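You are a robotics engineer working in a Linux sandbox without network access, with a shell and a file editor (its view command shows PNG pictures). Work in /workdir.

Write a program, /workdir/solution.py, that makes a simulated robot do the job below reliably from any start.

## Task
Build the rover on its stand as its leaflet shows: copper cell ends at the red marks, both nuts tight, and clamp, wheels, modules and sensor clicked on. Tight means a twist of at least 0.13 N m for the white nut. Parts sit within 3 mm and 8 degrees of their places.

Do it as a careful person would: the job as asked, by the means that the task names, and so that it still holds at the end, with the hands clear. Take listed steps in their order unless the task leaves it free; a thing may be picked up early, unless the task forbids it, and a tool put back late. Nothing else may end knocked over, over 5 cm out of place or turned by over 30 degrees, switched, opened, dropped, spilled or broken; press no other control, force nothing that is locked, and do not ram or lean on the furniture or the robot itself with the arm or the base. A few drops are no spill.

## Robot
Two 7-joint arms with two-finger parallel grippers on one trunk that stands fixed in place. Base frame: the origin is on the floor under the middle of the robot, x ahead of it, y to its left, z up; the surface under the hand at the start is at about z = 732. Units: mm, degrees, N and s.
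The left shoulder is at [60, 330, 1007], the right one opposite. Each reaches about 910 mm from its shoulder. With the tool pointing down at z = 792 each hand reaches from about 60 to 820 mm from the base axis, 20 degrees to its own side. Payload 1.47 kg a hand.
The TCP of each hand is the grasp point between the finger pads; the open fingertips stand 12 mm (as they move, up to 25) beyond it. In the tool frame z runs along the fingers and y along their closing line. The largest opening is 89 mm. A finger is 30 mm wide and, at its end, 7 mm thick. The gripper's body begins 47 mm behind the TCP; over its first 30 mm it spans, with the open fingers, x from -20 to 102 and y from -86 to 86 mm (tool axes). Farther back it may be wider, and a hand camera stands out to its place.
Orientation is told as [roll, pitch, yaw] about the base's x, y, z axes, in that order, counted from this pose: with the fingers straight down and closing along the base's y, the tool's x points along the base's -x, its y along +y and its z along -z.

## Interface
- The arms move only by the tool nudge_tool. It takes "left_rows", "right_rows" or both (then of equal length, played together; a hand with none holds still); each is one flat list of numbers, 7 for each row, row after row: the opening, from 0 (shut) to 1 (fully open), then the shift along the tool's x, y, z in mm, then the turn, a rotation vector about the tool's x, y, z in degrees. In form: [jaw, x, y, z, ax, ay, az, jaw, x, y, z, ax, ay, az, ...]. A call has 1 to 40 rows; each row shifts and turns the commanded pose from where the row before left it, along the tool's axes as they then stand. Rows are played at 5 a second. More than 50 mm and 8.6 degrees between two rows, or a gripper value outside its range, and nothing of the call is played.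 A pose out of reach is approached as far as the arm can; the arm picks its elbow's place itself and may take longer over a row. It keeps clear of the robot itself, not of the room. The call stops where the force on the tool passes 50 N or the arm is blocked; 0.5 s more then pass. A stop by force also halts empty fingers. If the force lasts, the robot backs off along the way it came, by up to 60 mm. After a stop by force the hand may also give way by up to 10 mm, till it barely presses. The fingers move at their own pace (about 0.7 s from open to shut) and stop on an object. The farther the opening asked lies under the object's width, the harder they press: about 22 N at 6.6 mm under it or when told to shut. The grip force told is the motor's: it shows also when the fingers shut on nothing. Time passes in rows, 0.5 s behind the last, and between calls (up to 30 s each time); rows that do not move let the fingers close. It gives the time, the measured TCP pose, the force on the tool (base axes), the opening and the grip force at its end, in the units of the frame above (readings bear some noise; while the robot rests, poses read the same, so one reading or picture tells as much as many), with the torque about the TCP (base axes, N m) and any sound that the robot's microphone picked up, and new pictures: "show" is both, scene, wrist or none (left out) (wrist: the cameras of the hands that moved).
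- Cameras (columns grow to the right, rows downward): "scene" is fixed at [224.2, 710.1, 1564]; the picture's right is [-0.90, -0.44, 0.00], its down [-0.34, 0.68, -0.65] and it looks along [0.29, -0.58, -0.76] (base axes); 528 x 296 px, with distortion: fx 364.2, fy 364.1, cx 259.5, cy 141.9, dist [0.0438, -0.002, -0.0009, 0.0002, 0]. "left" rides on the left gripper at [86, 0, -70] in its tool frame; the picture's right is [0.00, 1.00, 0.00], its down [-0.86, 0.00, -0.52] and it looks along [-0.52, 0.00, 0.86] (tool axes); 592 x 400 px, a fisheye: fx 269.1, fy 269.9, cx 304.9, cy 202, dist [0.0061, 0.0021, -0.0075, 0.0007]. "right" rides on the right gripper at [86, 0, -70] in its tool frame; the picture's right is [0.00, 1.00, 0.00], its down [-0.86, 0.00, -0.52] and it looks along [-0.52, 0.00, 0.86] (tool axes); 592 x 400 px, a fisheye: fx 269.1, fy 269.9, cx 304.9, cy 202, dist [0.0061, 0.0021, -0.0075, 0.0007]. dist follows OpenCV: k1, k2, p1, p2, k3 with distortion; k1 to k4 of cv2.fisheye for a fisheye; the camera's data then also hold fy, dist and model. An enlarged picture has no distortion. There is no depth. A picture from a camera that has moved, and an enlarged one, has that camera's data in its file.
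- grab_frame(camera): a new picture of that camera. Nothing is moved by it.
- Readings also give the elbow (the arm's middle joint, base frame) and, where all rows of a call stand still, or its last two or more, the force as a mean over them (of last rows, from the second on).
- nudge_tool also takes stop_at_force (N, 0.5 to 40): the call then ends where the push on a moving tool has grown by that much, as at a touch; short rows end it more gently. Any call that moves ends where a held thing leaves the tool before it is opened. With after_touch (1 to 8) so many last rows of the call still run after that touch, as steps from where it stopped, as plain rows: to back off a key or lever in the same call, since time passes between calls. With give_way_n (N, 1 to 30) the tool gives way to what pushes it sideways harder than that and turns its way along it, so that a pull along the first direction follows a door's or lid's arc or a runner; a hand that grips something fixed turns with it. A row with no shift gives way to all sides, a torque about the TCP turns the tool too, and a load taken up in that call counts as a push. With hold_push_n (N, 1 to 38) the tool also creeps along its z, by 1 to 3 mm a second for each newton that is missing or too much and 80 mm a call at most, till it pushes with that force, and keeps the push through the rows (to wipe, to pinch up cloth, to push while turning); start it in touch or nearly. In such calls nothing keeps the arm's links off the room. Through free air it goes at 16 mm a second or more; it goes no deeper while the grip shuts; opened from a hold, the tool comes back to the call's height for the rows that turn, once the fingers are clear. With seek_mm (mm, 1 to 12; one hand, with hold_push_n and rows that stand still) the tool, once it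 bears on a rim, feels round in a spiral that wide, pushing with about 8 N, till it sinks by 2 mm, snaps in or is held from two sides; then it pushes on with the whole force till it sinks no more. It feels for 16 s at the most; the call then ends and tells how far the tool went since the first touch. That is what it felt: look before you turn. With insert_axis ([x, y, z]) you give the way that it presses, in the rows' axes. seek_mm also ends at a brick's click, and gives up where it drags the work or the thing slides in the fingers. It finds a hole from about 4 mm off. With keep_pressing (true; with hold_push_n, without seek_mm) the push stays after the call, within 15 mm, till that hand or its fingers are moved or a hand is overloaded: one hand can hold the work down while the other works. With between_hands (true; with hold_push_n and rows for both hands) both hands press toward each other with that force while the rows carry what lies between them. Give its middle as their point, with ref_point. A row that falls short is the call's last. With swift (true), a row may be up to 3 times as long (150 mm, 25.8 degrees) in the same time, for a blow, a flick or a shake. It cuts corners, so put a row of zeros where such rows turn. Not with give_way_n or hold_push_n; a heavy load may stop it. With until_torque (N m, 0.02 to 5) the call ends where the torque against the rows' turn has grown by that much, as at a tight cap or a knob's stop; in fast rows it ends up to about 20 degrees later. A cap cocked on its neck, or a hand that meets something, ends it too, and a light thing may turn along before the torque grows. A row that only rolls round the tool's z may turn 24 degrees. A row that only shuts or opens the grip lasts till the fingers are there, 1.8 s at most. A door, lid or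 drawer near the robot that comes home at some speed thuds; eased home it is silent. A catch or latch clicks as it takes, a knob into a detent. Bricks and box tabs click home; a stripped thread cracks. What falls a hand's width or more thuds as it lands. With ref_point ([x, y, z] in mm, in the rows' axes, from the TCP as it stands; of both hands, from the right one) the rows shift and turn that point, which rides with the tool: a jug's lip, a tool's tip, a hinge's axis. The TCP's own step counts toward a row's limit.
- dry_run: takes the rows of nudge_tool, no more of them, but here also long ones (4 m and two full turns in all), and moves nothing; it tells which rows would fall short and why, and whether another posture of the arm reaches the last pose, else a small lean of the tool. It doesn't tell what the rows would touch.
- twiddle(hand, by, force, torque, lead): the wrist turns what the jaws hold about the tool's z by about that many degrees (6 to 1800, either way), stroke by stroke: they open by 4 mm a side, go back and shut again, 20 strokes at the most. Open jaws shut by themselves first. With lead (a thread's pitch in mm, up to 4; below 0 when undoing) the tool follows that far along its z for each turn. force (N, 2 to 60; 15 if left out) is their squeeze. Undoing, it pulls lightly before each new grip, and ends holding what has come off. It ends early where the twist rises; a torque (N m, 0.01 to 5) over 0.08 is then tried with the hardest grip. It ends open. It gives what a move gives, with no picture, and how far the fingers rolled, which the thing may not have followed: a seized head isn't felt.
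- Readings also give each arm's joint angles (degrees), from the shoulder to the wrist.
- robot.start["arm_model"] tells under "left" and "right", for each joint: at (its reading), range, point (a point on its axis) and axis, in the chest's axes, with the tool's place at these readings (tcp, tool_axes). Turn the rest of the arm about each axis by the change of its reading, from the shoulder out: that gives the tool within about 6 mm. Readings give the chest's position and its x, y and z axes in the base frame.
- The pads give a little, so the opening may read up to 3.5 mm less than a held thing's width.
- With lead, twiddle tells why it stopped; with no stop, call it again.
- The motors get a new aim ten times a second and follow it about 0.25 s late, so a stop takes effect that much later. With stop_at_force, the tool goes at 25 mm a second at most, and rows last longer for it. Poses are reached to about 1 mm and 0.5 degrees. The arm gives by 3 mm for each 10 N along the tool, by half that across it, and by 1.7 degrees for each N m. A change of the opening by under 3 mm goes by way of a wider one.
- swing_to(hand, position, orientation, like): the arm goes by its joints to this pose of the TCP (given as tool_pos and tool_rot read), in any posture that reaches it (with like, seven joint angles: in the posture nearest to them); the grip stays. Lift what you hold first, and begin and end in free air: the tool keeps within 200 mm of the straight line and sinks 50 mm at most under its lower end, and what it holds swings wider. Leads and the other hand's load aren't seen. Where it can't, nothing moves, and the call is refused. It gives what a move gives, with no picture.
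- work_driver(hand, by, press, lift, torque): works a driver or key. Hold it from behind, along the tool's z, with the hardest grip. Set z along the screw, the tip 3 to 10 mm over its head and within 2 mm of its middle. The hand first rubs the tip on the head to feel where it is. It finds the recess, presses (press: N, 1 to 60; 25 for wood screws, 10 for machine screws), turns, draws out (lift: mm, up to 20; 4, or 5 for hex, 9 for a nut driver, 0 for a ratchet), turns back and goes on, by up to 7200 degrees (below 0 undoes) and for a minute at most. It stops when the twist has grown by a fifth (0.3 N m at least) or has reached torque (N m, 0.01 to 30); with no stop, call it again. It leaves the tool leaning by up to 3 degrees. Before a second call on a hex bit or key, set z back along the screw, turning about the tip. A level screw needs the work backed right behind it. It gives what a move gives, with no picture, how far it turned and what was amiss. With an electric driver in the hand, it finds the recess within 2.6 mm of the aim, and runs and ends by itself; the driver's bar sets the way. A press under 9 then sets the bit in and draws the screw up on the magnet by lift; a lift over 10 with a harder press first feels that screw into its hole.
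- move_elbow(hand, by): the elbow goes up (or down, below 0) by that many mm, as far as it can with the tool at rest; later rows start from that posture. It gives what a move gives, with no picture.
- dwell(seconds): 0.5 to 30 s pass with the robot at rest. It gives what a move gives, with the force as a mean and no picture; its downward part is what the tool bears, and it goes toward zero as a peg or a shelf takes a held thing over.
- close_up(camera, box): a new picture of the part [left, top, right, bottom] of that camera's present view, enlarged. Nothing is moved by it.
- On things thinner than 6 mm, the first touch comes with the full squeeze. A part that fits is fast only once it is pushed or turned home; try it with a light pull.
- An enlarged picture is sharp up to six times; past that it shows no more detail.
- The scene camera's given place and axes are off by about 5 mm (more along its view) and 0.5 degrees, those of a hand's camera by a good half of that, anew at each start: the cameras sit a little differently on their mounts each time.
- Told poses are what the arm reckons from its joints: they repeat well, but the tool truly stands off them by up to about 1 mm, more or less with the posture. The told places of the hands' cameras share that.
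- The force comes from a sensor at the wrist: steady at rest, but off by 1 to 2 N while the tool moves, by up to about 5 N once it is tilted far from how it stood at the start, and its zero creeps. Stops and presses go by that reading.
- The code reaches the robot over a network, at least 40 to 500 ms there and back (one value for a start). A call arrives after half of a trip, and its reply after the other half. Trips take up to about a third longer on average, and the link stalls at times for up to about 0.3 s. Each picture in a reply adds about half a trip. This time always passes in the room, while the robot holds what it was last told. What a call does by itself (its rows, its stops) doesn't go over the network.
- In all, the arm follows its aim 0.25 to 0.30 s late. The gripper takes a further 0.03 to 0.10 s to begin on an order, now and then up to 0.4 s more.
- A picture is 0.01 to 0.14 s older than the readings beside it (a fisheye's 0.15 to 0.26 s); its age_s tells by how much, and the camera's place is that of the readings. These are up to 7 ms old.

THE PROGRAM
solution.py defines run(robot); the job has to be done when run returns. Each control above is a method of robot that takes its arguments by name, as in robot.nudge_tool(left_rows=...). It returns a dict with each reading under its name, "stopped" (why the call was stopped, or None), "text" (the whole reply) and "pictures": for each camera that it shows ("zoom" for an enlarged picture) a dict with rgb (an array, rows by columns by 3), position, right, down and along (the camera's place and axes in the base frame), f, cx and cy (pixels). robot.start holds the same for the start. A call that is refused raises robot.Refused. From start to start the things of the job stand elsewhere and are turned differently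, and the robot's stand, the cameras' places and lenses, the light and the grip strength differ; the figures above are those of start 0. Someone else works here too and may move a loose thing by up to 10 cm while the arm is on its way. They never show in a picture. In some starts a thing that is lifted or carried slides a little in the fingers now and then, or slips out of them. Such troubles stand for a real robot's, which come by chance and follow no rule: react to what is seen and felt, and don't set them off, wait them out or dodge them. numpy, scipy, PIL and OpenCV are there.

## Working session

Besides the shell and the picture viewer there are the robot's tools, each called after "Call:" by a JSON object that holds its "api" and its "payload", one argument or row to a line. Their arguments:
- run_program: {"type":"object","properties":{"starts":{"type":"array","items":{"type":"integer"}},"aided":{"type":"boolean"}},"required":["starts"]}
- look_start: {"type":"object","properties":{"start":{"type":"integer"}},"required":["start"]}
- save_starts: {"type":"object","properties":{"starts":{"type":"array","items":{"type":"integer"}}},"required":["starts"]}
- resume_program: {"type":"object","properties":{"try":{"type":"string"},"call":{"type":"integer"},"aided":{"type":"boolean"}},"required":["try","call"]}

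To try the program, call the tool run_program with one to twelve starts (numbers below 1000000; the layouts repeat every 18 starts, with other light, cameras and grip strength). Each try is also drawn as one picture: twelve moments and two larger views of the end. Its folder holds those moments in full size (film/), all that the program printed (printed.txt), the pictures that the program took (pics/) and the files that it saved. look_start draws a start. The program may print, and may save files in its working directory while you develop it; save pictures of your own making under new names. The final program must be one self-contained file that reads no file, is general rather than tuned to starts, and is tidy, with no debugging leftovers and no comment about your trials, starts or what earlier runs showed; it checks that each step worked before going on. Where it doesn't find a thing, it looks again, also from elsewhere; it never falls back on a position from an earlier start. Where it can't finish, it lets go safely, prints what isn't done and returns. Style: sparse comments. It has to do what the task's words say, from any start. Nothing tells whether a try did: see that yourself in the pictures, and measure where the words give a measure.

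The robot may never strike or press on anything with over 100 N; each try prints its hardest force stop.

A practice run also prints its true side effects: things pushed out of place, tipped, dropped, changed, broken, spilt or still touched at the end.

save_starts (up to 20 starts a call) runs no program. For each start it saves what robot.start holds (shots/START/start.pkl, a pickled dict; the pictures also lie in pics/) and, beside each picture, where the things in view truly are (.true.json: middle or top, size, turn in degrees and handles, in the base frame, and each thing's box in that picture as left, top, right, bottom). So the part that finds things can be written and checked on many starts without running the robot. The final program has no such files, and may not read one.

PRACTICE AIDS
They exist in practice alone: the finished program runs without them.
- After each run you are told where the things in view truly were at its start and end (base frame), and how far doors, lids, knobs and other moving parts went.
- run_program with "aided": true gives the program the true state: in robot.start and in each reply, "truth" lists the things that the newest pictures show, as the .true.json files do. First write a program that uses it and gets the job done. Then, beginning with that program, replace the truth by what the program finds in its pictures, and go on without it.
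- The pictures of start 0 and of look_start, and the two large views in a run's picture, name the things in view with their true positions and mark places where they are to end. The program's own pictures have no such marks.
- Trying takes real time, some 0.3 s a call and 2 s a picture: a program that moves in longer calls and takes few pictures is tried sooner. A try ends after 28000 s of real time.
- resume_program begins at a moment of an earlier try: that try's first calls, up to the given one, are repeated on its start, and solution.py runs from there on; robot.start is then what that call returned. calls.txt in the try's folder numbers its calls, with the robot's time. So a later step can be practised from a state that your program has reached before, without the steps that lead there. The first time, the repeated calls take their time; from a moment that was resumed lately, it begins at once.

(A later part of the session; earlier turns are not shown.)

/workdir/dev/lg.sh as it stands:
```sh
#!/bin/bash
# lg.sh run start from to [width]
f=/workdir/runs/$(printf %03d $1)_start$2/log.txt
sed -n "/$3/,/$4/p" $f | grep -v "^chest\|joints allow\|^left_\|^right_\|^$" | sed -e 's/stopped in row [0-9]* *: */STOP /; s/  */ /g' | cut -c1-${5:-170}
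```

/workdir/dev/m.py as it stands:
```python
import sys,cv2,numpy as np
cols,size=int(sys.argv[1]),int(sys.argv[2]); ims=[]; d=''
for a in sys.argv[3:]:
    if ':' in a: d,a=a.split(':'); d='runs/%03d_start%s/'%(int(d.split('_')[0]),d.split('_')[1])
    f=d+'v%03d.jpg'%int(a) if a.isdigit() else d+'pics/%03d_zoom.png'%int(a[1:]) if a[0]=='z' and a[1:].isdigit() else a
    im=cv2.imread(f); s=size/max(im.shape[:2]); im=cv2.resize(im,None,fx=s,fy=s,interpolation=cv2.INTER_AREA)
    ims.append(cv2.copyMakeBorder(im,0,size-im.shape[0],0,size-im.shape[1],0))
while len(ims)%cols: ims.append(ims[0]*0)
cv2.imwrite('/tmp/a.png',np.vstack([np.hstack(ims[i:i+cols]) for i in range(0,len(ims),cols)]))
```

View /tmp/a.png

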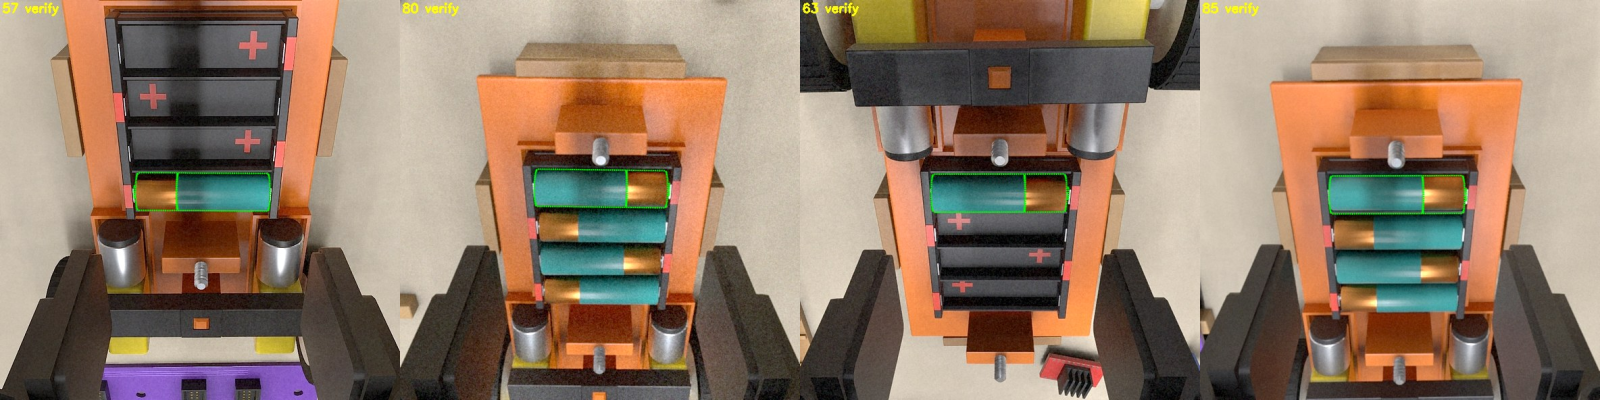

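```bash
cd /workdir; cat src/a_geom.py src/b_view.py src/c_match.py
```

```text
"""Builds the rover kit on its stand. Parts are found by fitting solid models to hand-camera pictures."""
import itertools
from contextlib import suppress
from functools import lru_cache, partial, reduce

import cv2
import numpy as np
from scipy import ndimage
from scipy.optimize import least_squares
from scipy.spatial import ConvexHull
from scipy.spatial.transform import Rotation

# ---------------------------------------------------------------- geometry (mm, degrees)

X, Y, Z = np.eye(3)
DOWN = np.diag([-1.0, 1.0, -1.0])


def unit(v):
    return v / np.maximum(np.linalg.norm(v, axis=-1, keepdims=True), 1e-9)


def turn(vector):
    return Rotation.from_rotvec(vector, degrees=True).as_matrix()


def turn_of(matrix):
    return Rotation.from_matrix(matrix).as_rotvec(degrees=True)


def frame(position=(0, 0, 0), axes=None):
    T = np.eye(4)
    T[:3, 3] = position
    if axes is not None:
        T[:3, :3] = axes
    return T


def inverse(T):
    return frame(-T[:3, :3].T @ T[:3, 3], T[:3, :3].T)


def apply(T, points):
    return np.asarray(points, float) @ T[:3, :3].T + T[:3, 3]


def shifted(T, by):
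    return frame(T[:3, 3] + by, T[:3, :3])


def turned(T, vector, about=None):
    about = T[:3, 3] if about is None else about
    R = turn(vector)
    return frame(about + R @ (T[:3, 3] - about), R @ T[:3, :3])


def moved(T, twist):
    return turned(shifted(T, twist[:3]), twist[3:])


def twist_between(A, B):
    return np.r_[B[:3, 3] - A[:3, 3], turn_of(B[:3, :3] @ A[:3, :3].T)]


def apart(A, B):
    return np.linalg.norm(A[:3, 3] - B[:3, 3]), np.linalg.norm(turn_of(A[:3, :3].T @ B[:3, :3]))


def heading(v):
    return np.degrees(np.arctan2(v[1], v[0]))


def hand_axes(yaw, lean=0.0):
    """Fingers down at lean 0; a positive lean raises the camera's side."""
    return turn(Z * yaw) @ turn(Y * lean) @ DOWN


def split_yaw(tool):
    """A tool's orientation as a yaw after a tilt."""
    _, _, z, w = Rotation.from_matrix(tool[:3, :3] @ DOWN).as_quat()
    yaw = 2 * np.degrees(np.arctan2(z, w))
    return yaw, turn_of(turn(-Z * yaw) @ tool[:3, :3] @ DOWN)


def angle(u, v):
    return np.degrees(np.arccos(np.clip(u @ v, -1, 1)))


def onto(u, v):
    """The smallest turn that takes one direction to another."""
    axis = np.cross(u, v)
    if np.linalg.norm(axis) < 1e-6:
        axis = np.cross(u, np.eye(3)[np.argmin(np.abs(u))])
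    return turn(unit(axis) * angle(u, v))


def lattice(*ranges):
    return np.stack(np.meshgrid(*ranges), -1).reshape(-1, len(ranges))


def points_from(x, y, z):
    return np.stack(np.broadcast_arrays(x, y, z), -1)


def surface(boxes, spacing):
    points = []
    for lo, hi in boxes:
        grid = lattice(*(np.linspace(a, b, int((b - a) / spacing + 0.8) + 1) for a, b in zip(lo, hi)))
        points.append(grid[((grid == lo) | (grid == hi)).any(1)])
    return np.vstack(points)


class Shape:
    """Boxes and cylinders, with marks that only show as edges."""

    def __init__(self):
        self.boxes, self.rods, self.lines, self.rings, self.fillets = [], [], [], [], []

    def box(self, x, y, z, tint, edges=True, fillet=0.0):
        lo, hi = np.sort(np.array([x, y, z], float), axis=1).T
        self.boxes.append((lo + 0.3 * fillet, hi - 0.3 * fillet, tint))
        lo, hi = lo + fillet, hi - fillet
        for k in range(3 * edges):
            for a, b in itertools.product((lo, hi), repeat=2):
                p, q = lo.copy(), hi.copy()
                p[k - 1] = q[k - 1] = a[k - 1]
                p[k - 2] = q[k - 2] = b[k - 2]
                if fillet:
                    self.fillets.append((k, (p + q) / 2, fillet, (q - p)[k] / 2, tint))
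                else:
                    self.lines.append((p, q))
        return self

    def rod(self, axis, centre, radius, length, tint):
        centre = np.array(centre, float)
        self.rods.append((axis, centre, radius, length / 2, tint))
        for side in (-0.5, 0.5):
            self.ring(axis, centre + np.eye(3)[axis] * side * length, radius)
        return self

    def ring(self, axis, centre, radius):
        self.rings.append((axis, np.array(centre, float), radius))
        return self

    def outline(self, x, y, z):
        corners = np.array([(x[0], y[0], z), (x[1], y[0], z), (x[1], y[1], z), (x[0], y[1], z)], float)
        self.lines += [(corners[k - 1], corners[k]) for k in range(4)]
        return self

    def pocket(self, x, y, inner, wall, floor, top, bevel, tint):
        def span(grow):
            return [(middle - size / 2 - grow, middle + size / 2 + grow) for middle, size in zip((x, y), inner)]

        (ox, oy), (ix, iy) = span(wall), span(bevel)
        for k in (0, 1):
            self.box((ox[k], ix[k]), oy, (floor, top), tint, False).box(ox, (oy[k], iy[k]), (floor, top), tint, False)
        self.lines += [(np.array([a, b, floor]), np.array([a, b, top])) for a in ox for b in oy]
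        return self.outline(ox, oy, floor).outline(ox, oy, top).outline(ix, iy, top)

    def tints(self):
        return sorted({solid[-1] for solid in self.boxes + self.rods})

    def bounds(self):
        half = [np.where(np.arange(3) == axis, h, r) for axis, _, r, h, _ in self.rods]
        return ([(lo, hi) for lo, hi, _ in self.boxes]
                + [(rod[1] - h, rod[1] + h) for rod, h in zip(self.rods, half)])

    def extent(self):
        lo, hi = zip(*self.bounds())
        return np.min(lo, 0), np.max(hi, 0)

    def centroid(self):
        lo, hi = np.array(self.bounds()).transpose(1, 0, 2)
        return np.average((lo + hi) / 2, axis=0, weights=(hi - lo).prod(1))

    def edge_points(self, eye, step):
        lines = list(self.lines)
        for axis, centre, radius, half, _ in self.rods + self.fillets:
            along = np.eye(3)[axis]
            out = (eye - centre) * (1 - along)
            cos = min(radius / max(np.linalg.norm(out), 1e-6), 1.0)
            for side in (-1, 1):
                p = centre + radius * (unit(out) * cos + side * np.cross(along, unit(out)) * np.sqrt(1 - cos ** 2))
                lines.append((p - half * along, p + half * along))
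        points, tangents = [], []
        for p, q in lines:
            n = int(np.linalg.norm(q - p) / step + 0.37)
            points.append(p + (np.arange(n)[:, None] + 0.5) / max(n, 1) * (q - p))
            tangents.append(np.tile(unit(q - p), (n, 1)))
        for axis, centre, radius in self.rings:
            a = np.linspace(0, 2 * np.pi, max(16, int(6.3 * radius / step + 0.37)), endpoint=False)[:, None]
            u, v = np.eye(3)[axis - 2], np.eye(3)[axis - 1]
            points.append(centre + radius * (np.cos(a) * u + np.sin(a) * v))
            tangents.append(np.cos(a) * v - np.sin(a) * u)
        return np.vstack(points), np.vstack(tangents)

    def corners(self):
        """Points that span the shape's hull."""
        points = [np.array(list(itertools.product(*zip(lo, hi)))) for lo, hi, _ in self.boxes]
        a = np.radians(np.arange(0, 360, 15))[:, None]
        for axis, centre, radius, half, _ in self.rods:
            rim = centre + radius * (np.cos(a) * np.eye(3)[axis - 2] + np.sin(a) * np.eye(3)[axis - 1])
            points += [rim + side * half * np.eye(3)[axis] for side in (-1, 1)]
        return np.vstack(points)

    def cast(self, eye, points, grow=0.0):
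        """Where the lines from eye to points first meet the shape (1 = at the point), and its tint there."""
        o = np.broadcast_to(eye, points.shape).T.astype(np.float32, order="C")
        d = (points - eye).T.astype(np.float32, order="C")
        d[np.abs(d) < 1e-6] = 1e-6
        first, tints = np.full(len(points), np.inf, np.float32), np.full(len(points), -1)

        def slab(k, lo, hi):
            a, b = (float(lo - grow) - o[k]) / d[k], (float(hi + grow) - o[k]) / d[k]
            return np.minimum(a, b), np.maximum(a, b)

        def meet(tint, *spans):
            enter, leave = (reduce(pick, ends) for pick, ends in zip((np.maximum, np.minimum), zip(*spans)))
            hit = (enter < leave) & (enter > 0) & (enter < first)
            first[hit], tints[hit] = enter[hit], tint

        for lo, hi, tint in self.boxes:
            meet(tint, *(slab(k, lo[k], hi[k]) for k in range(3)))
        for k, centre, radius, half, tint in self.rods:
            u, v = o[k - 1] - float(centre[k - 1]), o[k - 2] - float(centre[k - 2])
            square = d[k - 1] ** 2 + d[k - 2] ** 2
            mid = -(d[k - 1] * u + d[k - 2] * v) / square
            miss = (d[k - 1] * v - d[k - 2] * u) ** 2 / square
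            reach = np.sqrt(np.maximum((radius + grow) ** 2 - miss, 0) / square)
            meet(tint, (mid - reach, mid + reach), slab(k, centre[k] - half, centre[k] + half))
        return first, tints


def both(half):
    return -half, half


# ---------------------------------------------------------------- pictures

MAT, TABLE, PALE, STEEL, DARK, WHITE, ORANGE, COPPER, RED, YELLOW, GREEN, TEAL, BLUE, PURPLE = range(14)
HUES = {ORANGE: (15, 8, 0.45), COPPER: (25, 9, 0.55), RED: (0, 11, 0.3), YELLOW: (50, 10, 0.38),
        GREEN: (128, 26, 0.13), TEAL: (178, 18, 0.25), BLUE: (228, 14, 0.2), PURPLE: (259, 14, 0.2)}
MAT_COLOUR = np.float32([1.09, 1.01, 0.89])


def ramp(x, low, high):
    return np.clip((x - low) / (high - low), 0, 1)


def blur(layer, sigma):
    return cv2.GaussianBlur(layer, (0, 0), sigma)


def chroma(colours):
    r, g, b = np.moveaxis(colours, -1, 0)
    light = (r + g + b) / 3
    return light, (r - (g + b) / 2) / (light + 0.1), 0.866 * (g - b) / (light + 0.1)


def classify(colours):
    """How well colours match each tint, from 0 to 1; white is neutral and the mat's lightness is 1."""
    light, a, b = chroma(colours)
    depth, hue = np.hypot(a, b), np.degrees(np.arctan2(b, a))
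    out = np.zeros((PURPLE + 1,) + light.shape, np.float32)
    for tint, (middle, spread, least) in HUES.items():
        off = np.abs((hue - middle + 180) % 360 - 180)
        out[tint] = ramp(depth, 0.6 * least, 1.2 * least) * ramp(off, 1.8 * spread, 0.7 * spread)
    out[RED] *= ramp(light, 0.12, 0.24)
    warm, aside, lit = 0.79 * a + 0.61 * b, np.abs(0.79 * b - 0.61 * a), ramp(light, 0.35, 0.55)
    out[MAT] = lit * ramp(np.hypot(warm - 0.155, aside), 0.07, 0.035)
    out[TABLE] = lit * ramp(warm, 0.07, 0.11) * ramp(warm, 0.45, 0.35) * ramp(aside - 0.15 * warm, 0.06, 0.03)
    out[DARK] = ramp(light - 0.25 * ramp(depth, 0.1, 0.04), 0.55, 0.35) * ramp(depth, 0.5, 0.3)
    out[WHITE] = ramp(light, 0.6, 1.05) * ramp(depth, 0.12, 0.06)
    out[STEEL] = ramp(depth, 0.4, 0.25) * (1 - 0.7 * out[MAT])
    out[PALE] = lit * ramp(depth, 0.35, 0.25) * (1 - 0.4 * out[MAT])
    return out


def even_out(rgb, balance):
    """The picture with its colour cast removed and the mat brought to lightness 1 all over."""
    image = rgb.astype(np.float32) / balance
    small = cv2.resize(image, None, fx=0.125, fy=0.125, interpolation=cv2.INTER_AREA)
    level = max(np.percentile(small.mean(2), 70), 10.0)
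    weight = classify(small / level)[MAT] ** 2
    if weight.mean() > 0.05:
        level = (weight * small.mean(2)).sum() / weight.sum()
    local = (blur(weight * small.mean(2), 6) + 0.02 * level) / (blur(weight, 6) + 0.02)
    return image / cv2.resize(np.float32(local), image.shape[1::-1])[..., None]


def project(lens, camera, points):
    x, y, z = np.moveaxis((points - camera[:3, 3]) @ camera[:3, :3], -1, 0)
    if lens.get("model") == "fisheye":
        r = np.maximum(np.hypot(x, y), 1e-9)
        t = np.arctan2(r, z)
        scale = t * np.polyval([*lens["dist"][::-1], 1], t * t) / r
    else:
        scale = 1 / np.maximum(z, 1e-3)
    return np.stack([lens["cx"] + lens["f"] * x * scale, lens["cy"] + lens.get("fy", lens["f"]) * y * scale], -1)


class View:
    """A picture with its camera's pose (columns: right, down, along) and the near things that cover part of it."""

    def __init__(self, picture, camera, balance, covers=()):
        self.lens = {k: v for k, v in picture.items() if k != "rgb"}
        self.image = even_out(picture["rgb"], balance)
        self.camera, self.covers = camera, list(covers)

    @property
    def eye(self):
        return self.camera[:3, 3]

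    def project(self, points):
        return project(self.lens, self.camera, points)

    def shows(self, points, margin=6):
        u, v = np.moveaxis(self.project(points), -1, 0)
        rows, columns = self.image.shape[:2]
        inside = (u > margin) & (v > margin) & (u < columns - margin) & (v < rows - margin)
        return inside & (unit(points - self.eye) @ self.camera[:3, 2] > 0.52)

    def hides(self, points, others=()):
        hidden = np.zeros(len(points), bool)
        for shapes, grow in ((self.covers, 0.8), (others, -0.05)):
            for shape, pose in shapes:
                back = inverse(pose)
                hidden |= shape.cast(apply(back, self.eye), apply(back, points), grow)[0] < 1
        return hidden

    def pixel_size(self, points):
        return np.median(np.linalg.norm(points - self.eye, axis=-1)) / self.lens["f"]

    def sample(self, points):
        uv = self.project(points).astype(np.float32)
        return cv2.remap(self.image, uv[..., 0], uv[..., 1], cv2.INTER_LINEAR, borderMode=cv2.BORDER_REPLICATE)


def told_camera(picture):
    axes = Rotation.from_matrix(np.column_stack([picture[k] for k in ("right", "down", "along")])).as_matrix()
    return frame(picture["position"], axes)


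def mean_under(mask, layer):
    return np.maximum(cv2.filter2D(layer, -1, np.float32(mask / mask.sum()), borderType=cv2.BORDER_CONSTANT), 0)


class Plan:
    """Tints on a level grid, blended from the views that see it steeply but without the lamp's glare."""

    def __init__(self, views, centre, half, step, others=()):
        xs, ys = (np.arange(-int(h / step), int(h / step) + 1) * step for h in np.broadcast_to(half, 2))
        self.points = points_from(xs[:, None], ys, 0.0) + centre
        self.centre, self.step, self.eye = centre, step, views[0].eye if len(views) == 1 else None
        self.tints, total = 0, 0
        for view in views:
            seen = view.shows(self.points)
            seen[seen] = ~view.hides(self.points[seen], others)
            distance = np.linalg.norm(view.eye - self.points, axis=-1)
            steep = (view.eye[2] - centre[2]) / distance
            weight = np.float32(seen * (300 / distance) ** 2 * steep ** 8 * (1 - 0.85 * steep ** 60))
            self.tints, total = self.tints + weight * classify(view.sample(self.points)), total + weight
        self.seen = total > 0
        self.tints = np.where(self.seen, self.tints / np.maximum(total, 1e-12), 0.3).astype(np.float32)

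    def flatten(self, points):
        """Where points show on the grid's level."""
        if self.eye is None:
            return points
        below = np.maximum(self.eye[2] - points[..., 2:], 20)
        return self.eye + (points - self.eye) * (self.eye - self.centre)[2] / below

    def read(self, layer, points):
        index = (self.flatten(points) - self.points[0, 0])[..., :2] / self.step
        return ndimage.map_coordinates(layer, np.moveaxis(index, -1, 0), order=1)

    def draw(self, shape, pose, grid, grow=0.0):
        """The shape's tint at each grid point, or -1."""
        back, points = inverse(pose), grid.reshape(-1, 3)
        eye = points + 300 * Z if self.eye is None else self.eye
        return shape.cast(apply(back, eye), apply(back, points), grow)[1].reshape(grid.shape[:2])

    def window(self, shape, pose):
        index = (self.flatten(apply(pose, shape.corners())) - self.points[0, 0])[:, :2] / self.step
        return tuple(slice(max(int(i.min()) - 4, 0), max(int(i.max()) + 5, 0)) for i in index.T)

    def scores(self, shape, poses):
        """For each pose, how well the shape matches when shifted from the grid's centre to each grid point."""
        tints, corners = shape.tints(), shape.corners()
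        outside = (1 - self.tints[[t for t in tints if t > STEEL]].max(0)) * (0.6 + 0.4 * self.tints[TABLE])
        layers, limit = [self.tints[t] for t in tints] + [outside], self.points[-1, -1] - self.centre
        rim = int(round(4 / self.step))
        for pose in poses:
            reach = np.minimum(np.abs(self.flatten(apply(pose, corners)) - self.centre).max(0), limit)[:2]
            xs, ys = (np.arange(-n, n + 1) * self.step for n in (reach / self.step).astype(int) + rim + 1)
            drawn = self.draw(shape, pose, points_from(xs[:, None], ys, 0.0) + self.centre)
            masks = [drawn == t for t in tints] + [ndimage.binary_dilation(drawn >= 0, iterations=rim) & (drawn < 0)]
            shares = np.array([np.sqrt(m.sum()) * (1 if t > STEEL else 0.5) for m, t in zip(masks, tints)])
            shares = np.r_[0.65 * shares / shares.sum(), 0.35]
            yield np.exp(sum(share * np.log(0.03 + mean_under(mask, layer))
                             for share, layer, mask in zip(shares, layers, masks) if share > 0))

    def match(self, shape, poses):
        """The best score at each grid point, and which pose gave it."""
        scores = list(self.scores(shape, poses))
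        return np.max(scores, 0), np.argmax(scores, 0)

    def erase(self, shape, pose):
        """Takes a known thing out, so that nothing else is found in it."""
        window = self.window(shape, pose)
        self.tints[(slice(None), *window)] *= self.draw(shape, pose, self.points[window], 2.0) < 0

    def explained(self, things):
        """How far known things account for the colour at each grid point."""
        share = np.zeros(self.seen.shape, np.float32)
        for shape, pose in things:
            window = self.window(shape, pose)
            drawn = self.draw(shape, pose, self.points[window])
            for tint in np.unique(drawn[drawn >= 0]):
                near = ndimage.binary_dilation(drawn == tint, iterations=int(3 / self.step + 0.9))
                share[window] = np.maximum(share[window], near * ramp(self.tints[tint][window], 0.1, 0.7))
        return share * self.seen

    def traces(self, kind, things):
        """How much of a kind's main tint, in patches of about its size, is not accounted for."""
        layer = self.tints[kind.shape.tints()[-1]] * self.seen * (1 - self.explained(things))
        return blur(layer, 0.6 * kind.radius / self.step) - blur(layer, 1.3 * kind.radius / self.step)
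```

```bash
cd /workdir; cat src/e_arm.py src/g_room.py; sed -n '136,$p' src/h_eyes.py; python3 -m pyflakes --version 2>/dev/null
```

```text
# ---------------------------------------------------------------- the arms

OPEN = 88.7
STILL = [0.0] * 6
CAMERA = frame((86.4, 0, -69.5), np.array([[0, -0.855, -0.519], [1, 0, 0], [0, -0.519, 0.855]]))


class Trouble(Exception):
    """A step went wrong in a way that looking again may mend."""


class Kinematics:
    def __init__(self, model, chest):
        self.points = apply(chest, model["point"])
        self.axes = unit(np.array(model["axis"]) @ chest[:3, :3].T)
        self.at = np.array(model["at"], float)
        self.low, self.high = np.array(model["range"], float).T
        self.tool = chest @ frame(model["tcp"], np.array(model["tool_axes"], float).T)
        self.shoulder = self.points[0]
        self.span = np.linalg.norm(np.diff(self.points[[0, 3, 4]], axis=0), axis=1).sum()

    def forward(self, q):
        R, t = np.tile(np.eye(3), (len(q), 1, 1)), np.zeros((len(q), 3))
        points, axes = [], []
        for k in range(7):
            points.append(R @ self.points[k] + t)
            axes.append(R @ self.axes[k])
            R = R @ turn((q[:, k:k + 1] - self.at[k]) * self.axes[k])
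            t = points[-1] - R @ self.points[k]
        return R @ self.tool[:3, 3] + t, R @ self.tool[:3, :3], np.stack(points, 1), np.stack(axes, 1)

    def solve(self, poses):
        """Elbow-up postures for tool poses, and their costs: infinite out of reach or with the wrist straight."""
        poses = np.array(poses).reshape(-1, 4, 4)
        out = poses[:, :3, 3] - 247 * poses[:, :3, 2] - self.shoulder
        bearing = np.degrees(np.arctan2(out[:, 1], out[:, 0]))
        rest = np.tile([0.0, 10, 0, 110, 0, 60, 0], (len(poses), 1))
        rest[:, 0] = bearing * self.axes[0, 2]
        _, R, _, axes = self.forward(rest)
        swing = Rotation.from_matrix(poses[:, :3, :3] @ R.transpose(0, 2, 1)).as_quat()
        roll = 2 * np.degrees(np.arctan2((swing[:, :3] * axes[:, 6]).sum(1), swing[:, 3]))
        rest[:, 6] = (roll + 180) % 360 - 180
        q, weight = rest.copy(), np.array([1, 0.3, 1, 0.3, 1, 0.3, 0.0])
        for step in range(45):
            q = np.clip(q, self.low + 10, self.high - 10)
            t, R, points, axes = self.forward(q)
            error = np.hstack([(poses[:, :3, 3] - t) / 4, turn_of(poses[:, :3, :3] @ R.transpose(0, 2, 1))])
            J = np.concatenate([np.radians(np.cross(axes, t[:, None] - points)) / 4, axes], 2)
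            stiff = 0.01 + 50 * ((q < self.low + 10.01) | (q > self.high - 10.01))
            pull = 0.01 * weight * (rest - q) * 0.3 * (step < 30)
            move = np.linalg.solve(J @ J.transpose(0, 2, 1) + stiff[:, :, None] * np.eye(7),
                                   J @ error[:, :, None] + pull[:, :, None])[:, :, 0]
            q = q + move * np.minimum(1, 20 / np.abs(move).max(1, keepdims=True).clip(1e-9))
        slack = self.span - np.linalg.norm(points[:, 4] - self.shoulder, axis=1)
        margin = np.minimum(q - self.low, self.high - q).min(1)
        cost = np.maximum(35 - margin, 0) / 15 + np.maximum(40 - slack, 0) / 15 + np.maximum(32 - q[:, 5], 0) / 10
        fine = (np.abs(error).max(1) < 0.5) & (slack > 6) & (q[:, 5] > 18) & (points[:, 3, 2] > self.shoulder[2] - 20)
        return q, np.where(fine, cost, np.inf)


# ---------------------------------------------------------------- what stands on the table

def convex(mask):
    hull = cv2.convexHull(cv2.findNonZero(np.uint8(mask)))
    return cv2.fillConvexPoly(np.zeros(mask.shape, np.uint8), hull, 1) > 0


def largest(mask):
    labels, _ = ndimage.label(ndimage.binary_opening(mask, iterations=2))
    return labels == np.argmax(np.bincount(labels.ravel())[1:]) + 1


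def widen(layer, size):
    return cv2.dilate(layer, cv2.getStructuringElement(cv2.MORPH_ELLIPSE, (size, size)))


class Room:
    """The table round the chassis: where the mat is bare, and how high the things off the mat may stand.

    Behind the mat they lean back like the leaflet; beside it they count as tall as a bottle."""

    STEP = 2.0

    def __init__(self, plan):
        self.points, self.floor = plan.points, plan.points[0, 0, 2]
        self.mat = convex(largest(plan.tints[MAT] > 0.5))
        self.bare = ndimage.binary_closing(plan.tints[MAT] > 0.5) & self.mat
        top = plan.tints[TABLE] > 0.5
        runs = [ndimage.label(top.mean(axis) > 0.15)[0] for axis in (1, 0)]
        self.table = np.outer(*(run == run[len(run) // 2] for run in runs))
        wood = top & (plan.tints[MAT] < 0.5)
        off_mat = ndimage.binary_erosion(self.table, iterations=5) & ~ndimage.binary_dilation(self.mat, iterations=2)
        foreign = ndimage.binary_opening(off_mat & ~wood, iterations=2)
        behind = self.points[..., 0] > self.points[self.mat][:, 0].max() + 10
        slope = 15 + 1.9 * self.STEP * ndimage.distance_transform_edt(ndimage.binary_closing(foreign, iterations=3))
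        self.heights = np.float32(np.where(behind, slope, 95) * foreign)

    def cells(self, points):
        index = np.rint((points[..., :2] - self.points[0, 0, :2]) / self.STEP).astype(int)
        return tuple(np.clip(index[..., k], 0, self.mat.shape[k] - 1) for k in (0, 1))

    def draw(self, shape, pose):
        """The grid window under a shape, and the shape's height in it."""
        window = tuple(slice(max(i.min() - 7, 0), i.max() + 8) for i in self.cells(apply(pose, shape.corners())))
        points, back = self.points[window].reshape(-1, 3), inverse(pose)
        first = shape.cast(apply(back, points + 400 * Z), apply(back, points), 0.5)[0]
        return window, np.maximum(400 * (1 - first), 0).reshape(self.mat[window].shape)

    def forget(self, shape, pose, bare):
        """Takes a known thing out of what was seen, so that it counts no more once it has been moved."""
        window, heights = self.draw(shape, pose)
        under = ndimage.binary_dilation(heights > 0, iterations=5)
        self.heights[window][under] = 0
        if bare:
            self.bare[window] |= under & self.mat[window]


class Obstacles:
    """Height maps of the room and some shapes, widened by a tight, a near and a far margin."""

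    def __init__(self, room, things):
        self.room, heights = room, room.heights.copy()
        for shape, pose in things:
            window, top = room.draw(shape, pose)
            heights[window] = np.maximum(heights[window], top)
        rough = np.maximum(heights, np.float32(room.mat & ~room.bare) * 9)
        self.tight = room.floor + widen(heights, 3)
        self.near, self.far = room.floor + widen(rough, 7), room.floor + widen(rough, 17)

    def gaps(self, poses, points, *maps):
        poses = np.float32(poses).reshape(-1, 4, 4)
        placed = np.float32(points) @ poses[:, :3, :3].transpose(0, 2, 1) + poses[:, None, :3, 3]
        cells = self.room.cells(placed)
        return [(placed[..., 2] - heights[cells]).min(1) for heights in maps]

    def cost(self, poses, gap):
        """How cramped the hand is at each pose; infinite where it would touch."""
        tips, body = hand_points(round(gap))
        tight, near = self.gaps(poses, tips, self.tight, self.near)
        close, far = self.gaps(poses, body, self.near, self.far)
        return np.where((tight > 0.3) & (close > 3), ramp(near, 0.3, -3) + 1.5 * ramp(far, 15, -5), np.inf)

    def clear(self, poses, gap, load):
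        return self.gaps(poses, np.vstack([*hand_points(round(gap)), load]), self.far)[0].min() > 10
def laid_flat(kind, fit, view, others, floor):
    """The fit again with the part flat on the table, if the picture bears that out."""
    pose, middle = fit.pose, apply(fit.pose, kind.middle)
    axes = kind.level(pose[:3, :3])
    flat = kind.resting(axes, np.r_[middle[:2], floor])
    rise = apply(flat, kind.middle)[2] - middle[2]
    if not -2.8 < rise < 6 or apart(flat, pose)[1] > 4:
        return fit
    flat = shifted(flat, (view.eye - middle) * (1, 1, 0) * rise / (view.eye - middle)[2])
    free = freedoms(x=1, y=1, z=0.12, a=0.15, b=0.15, c=1 if len(headings(kind, axes)) > 1 else 1e-3)
    again = Fit(kind.shape, flat, [view], free, others, search=False)
    return again if again.quality > fit.quality - 0.06 else fit


class Locator:
    """Finds how a part lies near a spot, on any face or propped on things that reach up to top."""

    def __init__(self, kind, spot, views, others, floor, top):
        self.kind, self.views, self.others, self.floor = kind, views, others, floor
        self.lifts, step = np.arange(0, max(top - floor, 0) + 1, 2.0), max(0.9, kind.radius / 18)
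        across = np.arange(-24, 25, 2.0)
        points = lattice(across + spot[0], across + spot[1], np.arange(floor + 4, top + kind.radius, 2))
        plans = [Plan([view], spot, kind.radius + 60, 1.5) for view in views]
        self.centre = points[sum(plan.read(plan.traces(kind, others), points) for plan in plans).argmax()]
        self.plans = [Plan([view], self.centre, 1.75 * kind.radius + 14, step, others) for view in views]
        for plan in self.plans:
            plan.tints *= 1 - 0.7 * plan.explained(others)
        self.across = np.arange(-9, 10) * step

    def placed(self, axes):
        """The best pose with these axes by its colours, after its score."""
        kind = self.kind
        low = kind.resting(axes, np.r_[self.centre[:2], self.floor])
        lifts = self.lifts[np.argsort(np.abs(apply(low, kind.middle)[2] + self.lifts - self.centre[2]))[:9]]
        pose, shifts = shifted(low, Z * lifts[0]), lattice(self.across, self.across, lifts - lifts[0])
        middle, scores = apply(pose, kind.middle), 1
        for plan in self.plans:
            shown = plan.flatten(middle + shifts) - plan.flatten(middle) + plan.centre
            scores *= plan.read(next(plan.scores(kind.shape, [pose])), shown)
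        return scores.max() ** (1 / len(self.plans)), shifted(pose, shifts[scores.argmax()])

    def best(self, orientations, count):
        """The best few poses that differ from each other."""
        found = []
        for score, pose in sorted(map(self.placed, orientations), key=lambda pair: -pair[0]):
            swings = (apart(pose @ twin, other)[1] for _, other in found for twin in self.kind.twins)
            if len(found) < count and all(swing > 24 for swing in swings):
                found.append((score, pose))
        return found

    def climb(self, score, pose):
        for by in (14, 9, 6, 4):
            for axis in np.vstack([np.eye(3), -np.eye(3)]):
                score, pose = max((score, pose), self.placed(turn(axis * by) @ pose[:3, :3]), key=lambda pair: pair[0])
        return score, pose

    def refine(self, pose, *stages):
        """The fit after some stages, each a search over three freedoms with its reach."""
        kind = self.kind
        for names, reach in stages:
            spread = {name: reach if name in names else 0.6 for name in names + "xyzabc"}
            spread.update({name: spread[name] * (60 / kind.radius + 1) for name in "abc"})
            fit = Fit(kind.shape, pose, self.views, without_spin(kind, pose, freedoms(**spread)), self.others)
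            pose = fit.pose
        return fit

    def polish(self, fit):
        for names in ("xyz", "zab", "xyc", "xyz", "abc"):
            fit = best_fit([fit, self.refine(fit.pose, (names, 2.2), ("xyz", 0.6))])
        return fit

    def buried(self, pose):
        """Whether the part would cut deep into the table or something else."""
        points, inside = apply(pose, self.kind.points), False
        for shape, other in self.others:
            local = apply(inverse(other), points)
            for lo, hi, tint in shape.boxes:
                inside |= ((local > lo) & (local < hi)).all(1) & (tint != TABLE)
        return np.mean(inside) > 0.12 or apply(pose, self.kind.corners)[:, 2].min() < self.floor - 4

    def starts(self):
        """Batches of scored poses, from the likeliest on; each says whether the part is propped."""
        kind = self.kind
        lying = [pair for face in kind.faces
                 for pair in self.best([turn(Z * yaw) @ face for yaw in headings(kind, face)], 3)]
        yield lying, False
        anyhow = self.best(Rotation.random(600 // min(len(kind.twins), 4), 0).as_matrix(), 30)
        seeds = sorted(lying, key=lambda pair: -pair[0])[:3] + anyhow[:5]
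        rolls = [turn(axis * by) for axis in np.eye(3) for by in range(18, 360, 18)]
        seeds += self.best([pose[:3, :3] @ roll for _, pose in seeds for roll in rolls], 4)
        yield [self.climb(*pair) for pair in seeds], True
        yield anyhow[5:], True

    def fit(self):
        found, least = [], 0.4
        for starts, propped in self.starts():
            least = max(least, 0.75 * max((score for score, _ in starts), default=0))
            stages = (("xyz", 1.5), ("abc", 0.8)) if propped else (("xyc", 1.2), ("xyc", 0.7))
            fits = sorted(((score, self.refine(pose, *stages)) for score, pose in starts if score > least),
                          key=lambda pair: -pair[1].quality)
            fits = [(score, self.polish(fit) if k < 3 else fit) for k, (score, fit) in enumerate(fits)]
            found += [(score * (1 - 0.1 * propped), fit) for score, fit in fits if not self.buried(fit.pose)]
            best = max(found, key=lambda pair: pair[0] * pair[1].evidence)[1] if found else None
            if best and best.quality > 0.55 and (propped or len(self.lifts) == 1):
                break
        return best if best and best.quality > 0.47 else None


def spokes_out(pose, view, expected):
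    """A wheel's pose, turned round if its spokes show on the other face; where no face shows, as expected."""
    over = pose @ frame((0, 0, 16), turn(X * 180))
    sight = unit(apply(inverse(pose), view.eye) - WHEEL.middle)[2]
    if abs(sight) < 0.2:
        return pose if pose[:3, 2] @ expected[:3, 2] > 0 else over
    a, radii = np.radians(np.arange(0, 360, 3)), np.arange(9, 15.1, 0.5)
    rings = apply(pose, points_from(np.outer(radii, np.cos(a)), np.outer(radii, np.sin(a)), 16.0 * (sight > 0)))
    light = ndimage.uniform_filter1d(view.sample(rings).mean(2), 3, axis=0)
    spoked = np.percentile(np.abs(light - np.roll(light, 4, axis=1)), 60) > 0.06 * np.median(light)
    return pose if spoked == (sight > 0) else over


def redness(view, points):
    light, a, _ = chroma(view.sample(points))
    return np.mean(ramp(light, 0.25, 0.45) * ramp(a, 0.15, 0.35))
```

```bash
cd /workdir; python3 dev/sum.py 26 | cut -c1-190 | head -150
```

```text
92 | left motor: NOT inspected motor [527.25 119.05 748.82] up [0. 0. 1.] moved [0. 0.] [0.1, 0.11] v001 ; left motor: the motor is not where it was v004 ; left motor: slid x-1.3 z0.3 b3 v01
101 | survey: NOT inspected nut [825.32 304.97 739.79] up [0. 0. 1.] moved [0. 0.] [0.18, 0.27] v001 ; survey: NOT inspected nut [843.32 146.97 739.79] up [0. 0. 1.] moved [0. 0.] [0.07, 0.1
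102 | right wheel: NOT inspected holder [401.49 91.57 739.44] up [0. 0. 1.] moved [0. 0.] [0.14, 0.16] v036 ; driver: seek [0.2, 0.2, -0.6] ; controller: seek [0.1, -0.1, -3.8] ; sensor: see
103 | right wheel: the fingers did not close on the wheel v041 ; right wheel: NOT inspected wheel [353.48 196.77 739.76] up [0. 0. 1.] moved [0. 0.] [0.04, 0.06] v042 ; right wheel: the whee
104 | clamp: the clamp has shifted v023 ; clamp: NOT inspected clamp [532.53 14.97 736.08] up [0. -0. 1.] moved [0. 0.] [0.19, 0.28] v024 ; clamp: the clamp is not where it was v027 ; cell 1
105 | right wheel: slid x0.4 z-6.0 b0 v034 ; deck: slid x-1.2 z-1.6 b4 v084 ; controller: seek [0.0, 0.0, -5.3]
106 | holder: seek [0.3, 0.8, -3.0] ; controller: seek [-0.4, 0.1, -3.9]
107 | holder: the holder has shifted v039 ; holder: NOT inspected holder [347.43 25.99 739.22] up [-0. -0. 1.] moved [0. 0.] [0.11, 0.2] v040 ; holder: the holder is not where it was v043 ; 
108 | right motor: the motor slipped out of the fingers v014 ; cell 1: seek [-1.0, 2.1, -3.8] ; cell 3: seek [-1.6, -0.2, -4.0] ; controller: seek [-0.4, -0.3, -3.7]
109 | left motor: slid x1.5 z-0.1 b-3 v007 ; right motor: the motor slipped out of the fingers v012 ; right wheel: slid x0.3 z-2.2 b-0 v049 ; holder: slid x-0.2 z-4.8 b0 v053 ; deck: seek [-
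110 | cell 4: seek [-2.3, -2.2, -1.1] ; controller: seek [-0.2, 0.2, -4.7]
111 | clamp: NOT inspected holder [394.21 70.58 739.04] up [0. 0. 1.] moved [0. 0.] [0.09, 0.12] v019 ; right wheel: NOT inspected holder [394.21 70.58 739.04] up [0. 0. 1.] moved [0. 0.] [0
```

```bash
cd /workdir; python3 dev/sum.py 26 | cut -c1-1100; echo; dev/lg.sh 26 102 "===== holder" "===== cell 1" 200; dev/lg.sh 26 111 "===== holder" "===== cell 1" 200; sed -n '/===== survey/,/===== left motor/p' runs/026_start102/log.txt | cut -c1-500 | grep search
```

```text
92 | left motor: NOT inspected motor [527.25 119.05 748.82] up [0. 0. 1.] moved [0. 0.] [0.1, 0.11] v001 ; left motor: the motor is not where it was v004 ; left motor: slid x-1.3 z0.3 b3 v015 ; cell 4: the cell slipped out of the fingers v091 ; controller: seek [-0.2, -0.2, -2.8]
101 | survey: NOT inspected nut [825.32 304.97 739.79] up [0. 0. 1.] moved [0. 0.] [0.18, 0.27] v001 ; survey: NOT inspected nut [843.32 146.97 739.79] up [0. 0. 1.] moved [0. 0.] [0.07, 0.11] v002 ; cell 1: seek [-0.9, 1.9, -3.7] ; cell 2: seek [-1.8, -1.5, -1.7] ; cell 4: seek [0.4, 0.7, 0.1] ; controller: the fingers did not close on the controller v107 ; controller: NOT inspected controller [540.15 -50.89 739.7 ] up [-0. 0. 1.] moved [0. 0.] [0.01, 0.01]  ; controller: the controller is not where it was v111 ; controller: seek [-0.2, 0.1, -3.6]
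102 | right wheel: NOT inspected holder [401.49 91.57 739.44] up [0. 0. 1.] moved [0. 0.] [0.14, 0.16] v036 ; driver: seek [0.2, 0.2, -0.6] ; controller: seek [0.1, -0.1, -3.8] ; sensor: seek [0.0, -0.3, -0.7]
103 | right wheel: the fingers did not close on the wheel v041 ; right wheel: NOT inspected wheel [353.48 196.77 739.76] up [0. 0. 1.] moved [0. 0.] [0.04, 0.06] v042 ; right wheel: the wheel is not where it was v045 ; cell 4: seek [0.0, 0.7, -2.4] ; deck: the deck slipped out of the fingers v101 ; front nut: seek [-1.9, -1.5, -2.9] ; controller: seek [-0.7, 0.1, -3.7] ; sensor: seek [-0.4, -0.4, -0.7]
104 | clamp: the clamp has shifted v023 ; clamp: NOT inspected clamp [532.53 14.97 736.08] up [0. -0. 1.] moved [0. 0.] [0.19, 0.28] v024 ; clamp: the clamp is not where it was v027 ; cell 1: seek [-0.8, 1.4, -3.7] ; controller: seek [-0.4, -0.1, -5.0] ; sensor: seek [0.1, -0.2, -0.8]
105 | right wheel: slid x0.4 z-6.0 b0 v034 ; deck: slid x-1.2 z-1.6 b4 v084 ; controller: seek [0.0, 0.0, -5.3]
106 | holder: seek [0.3, 0.8, -3.0] ; controller: seek [-0.4, 0.1, -3.9]
107 | holder: the holder has shifted v039 ; holder: NOT inspected holder [347.43 25.99 739.22] up [-0. -0. 1.] moved [0. 0.] [0.11, 0.2] v040 ; holder: the holder is not where it was v043 ; holder: seek [-0.7, 0.4, -0.4] ; controller: seek [-0.4, -0.2, -4.1]
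108 | right motor: the motor slipped out of the fingers v014 ; cell 1: seek [-1.0, 2.1, -3.8] ; cell 3: seek [-1.6, -0.2, -4.0] ; controller: seek [-0.4, -0.3, -3.7]
109 | left motor: slid x1.5 z-0.1 b-3 v007 ; right motor: the motor slipped out of the fingers v012 ; right wheel: slid x0.3 z-2.2 b-0 v049 ; holder: slid x-0.2 z-4.8 b0 v053 ; deck: seek [-0.3, 0.8, -2.2] ; controller: seek [-0.1, 0.0, -4.5]
110 | cell 4: seek [-2.3, -2.2, -1.1] ; controller: seek [-0.2, 0.2, -4.7]
111 | clamp: NOT inspected holder [394.21 70.58 739.04] up [0. 0. 1.] moved [0. 0.] [0.09, 0.12] v019 ; right wheel: NOT inspected holder [394.21 70.58 739.04] up [0. 0. 1.] moved [0. 0.] [0.1, 0.11] v031 ; controller: seek [-0.6, -2.5, -5.6]

 594.9 ===== holder #258 cpu 149 rss 338
 603.0 inspect holder [ 621.33 -150.39 739.4 ] up [0. 0. 1.] moved [0.3 0. ] [0.82, 0.82] v058
 603.0 PICK #262 holder right cost 0.0 w 58 open 71 lean 0 
 612.2 confirm [ 0.76 -0.12 0.11 -0.04 -0.09 0.05] [0.79, 0.73, 0.79] v059
 615.8 #266 nudge stop_=5 [ 621.2 -149.2 759.9] F [ 0.1 -0.6 0. ] gap 71.6 | 
 618.6 picked gap 58.0 force 24.4
 626.0 held [-0.25 0.32 -0.43 0.22 0.39 -0.03] [0.6, 0.59, 0.31, 0.6] v060
 626.0 base [-0.01 0.72 -0.14 0. 0. -1.62] play [ 0.11 0.22 -0.85] [0.66] v061
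 627.5 lined [-0.31 0.19 0.7 0.37 -0.12 -0.12] 1 goal [501.78 24.01 792.65]
 629.5 #272 nudge stop_=5 [501.8 24. 786. ] F [-0.3 -0.5 0.8] gap 58.0 | 
 631.1 #273 nudge hold_=8 [502. 24.3 785.9] F [-3.3 -2.8 7.4] gap 58.0 | 
 631.1 PUSHED [-0.01 0.52 -0.3 -0.02 -0.47 -0.08]
 635.3 base [-0.19 -0.02 -0.16 -0. -0. 0.03] play [-0.08 0.2 -0.82] [0.76] v062
 635.3 SEATED holder [-0.11 0.27 -0.08 -0.09 -0.27 0.15] [0.64] v063
 635.3 ===== cell 1 #277 cpu 151 rss 338
 574.7 ===== holder #237 cpu 132 rss 337
 577.9 inspect holder [460.63 200.09 738.97] up [0. 0. 1.] moved [0.7 0.2] [0.83, 0.83] v053
 577.9 PICK #239 holder left cost 0.5 w 58 open 71 lean 0 
 581.7 confirm [ 0.33 0.14 0.25 0.08 -0.09 0.07] [0.75, 0.67, 0.75] v054
 586.1 #243 nudge stop_=5 [461.5 199.6 760.1] F [0.1 0.5 0. ] gap 70.8 | 
 589.3 picked gap 58.1 force 25.8
 594.2 held [ 0.08 -0.14 -0.37 -0.02 0.3 -0.21] [0.59, 0.59, 0.36, 0.59] v055
 594.2 base [-0.27 1.72 -0.06 0. 0. -1.45] play [ 0.55 0.19 -0.62] [0.66] v056
 596.2 lined [-0.07 -0.01 -0.86 -0.17 0.28 -0.34] 1 goal [499.93 -24.91 792.61]
 598.6 #249 nudge stop_=5 [501.5 -25.3 786.4] F [-0.1 0.7 2.6] gap 58.1 | 
 600.4 #250 nudge hold_=8 [501.6 -25.5 786.3] F [-1.1 1. 7.4] gap 58.1 | 
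 600.4 PUSHED [ 0.79 0.38 0.26 0.08 -0.23 0.25]
 605.3 base [ 0.14 0.11 0.04 0. 0. -0.02] play [ 0.69 0.29 -0.64] [0.79] v057
 605.3 SEATED holder [ 0.21 0.07 0.18 0.12 -0.15 0.25] [0.65] v058
 605.3 ===== cell 1 #254 cpu 133 rss 337
  95.3 search [('deck', 613, 34, 746), ('wheel', 433, 272, 740), ('wheel', 339, 270, 740), ('motor', 599, 260, 749), ('motor', 533, 214, 749), ('holder', 401, 92, 739), ('cell', 351, -148, 742), ('cell', 367, -54, 742), ('cell', 365, 20, 742), ('cell', 367, -18, 742), ('driver', 555, -96, 742), ('controller', 441, -76, 739), ('nut', 461, -146, 739), ('nut', 401, -158, 739), ('sensor', 417, -218, 746), ('clamp', 421, 188, 737)]
```

```bash
cd /workdir; dev/lg.sh 26 102 "===== right wheel" "===== holder" 170 | grep -v nudge; python3 dev/m.py 4 400 26_102:36 26_111:19 31 25_92:19
```

```text
 377.2 ===== right wheel #188 cpu 66 rss 338
 387.9 NOT inspected holder [401.49 91.57 739.44] up [0. 0. 1.] moved [0. 0.] [0.14, 0.16] v036
 450.9 IDENTIFY True holder [359.65 130.22 739.84] up [ 0. -0. 1.] top 740.3 q 0.76 31s truth None v039
 450.9 IDENTIFY True holder [359.65 130.22 739.84] up [ 0. -0. 1.] top 740.3 q 0.76 31s truth None v045
 450.9 PICK #205 holder right cost 2.6 w 73 open 86 lean 0 ('to', 0, array([ 621., -150., 732.]))
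 484.5 confirm [-0.04 -0.32 -0.25 -0.2 -0.09 0.03] [0.8, 0.77, 0.79] v046
 491.1 picked gap 72.5 force 24.0
 498.8 held [ 0.21 0.27 -0.63 0.16 -0.18 0.04] [0.68, 0.68, 0.44, 0.68] v047
 520.0 IDENTIFY True holder [ 621.42 -150.41 739.69] up [0. 0. 1.] top 732.3 q 0.71 8s truth None v050
 538.5 inspect wheel [340.7 268.39 740.29] up [0. 0. 1.] moved [1.7 0.1] [0.84, 0.84] v051
 538.5 PICK #228 wheel left cost 6.1 w 56 open 69 lean -30 ('to', 60, array([437., 263., 760.]))
 542.5 confirm [-0.21 1.14 -0.2 0.16 0.02 0. ] [0.83, 0.64, 0.75] v052
 549.5 picked gap 53.9 force 27.6
 556.7 held [ 0.27 0.16 -0.51 0.07 -0.13 -0.04] [0.81, 0.81, 0.55, 0.81] v053
 566.8 inspect wheel [441.41 268.87 760.18] up [ 1. -0. 0.] moved [0.9 0.1] [0.61, 0.59] v054
 566.8 PICK #242 wheel left cost 0.6 w 56 open 69 lean 0 
 569.9 confirm [ 0.06 0.02 -0.04 -0.1 0.05 -0. ] [0.58, 0.6, 0.57] v055
 577.4 picked gap 53.9 force 27.7
 582.2 held [ 0.63 0.1 -1.58 0. -1.32 0.08] [0.47, 0.51, 0.16, 0.5] v056
 582.2 base [-0.25 -0.96 0.01 0. -0. 1.58] play [ 0.13 -0.5 0.77] [0.7] v057
 585.5 lined [ 0.67 -0.21 -0.3 0.08 0.34 0.12] 3 goal [425.39 119.26 785.46]
 590.2 PUSHED [-0.64 4.34 0.21 -0.06 0.12 -0.52]
 594.9 ===== holder #258 cpu 149 rss 338
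```

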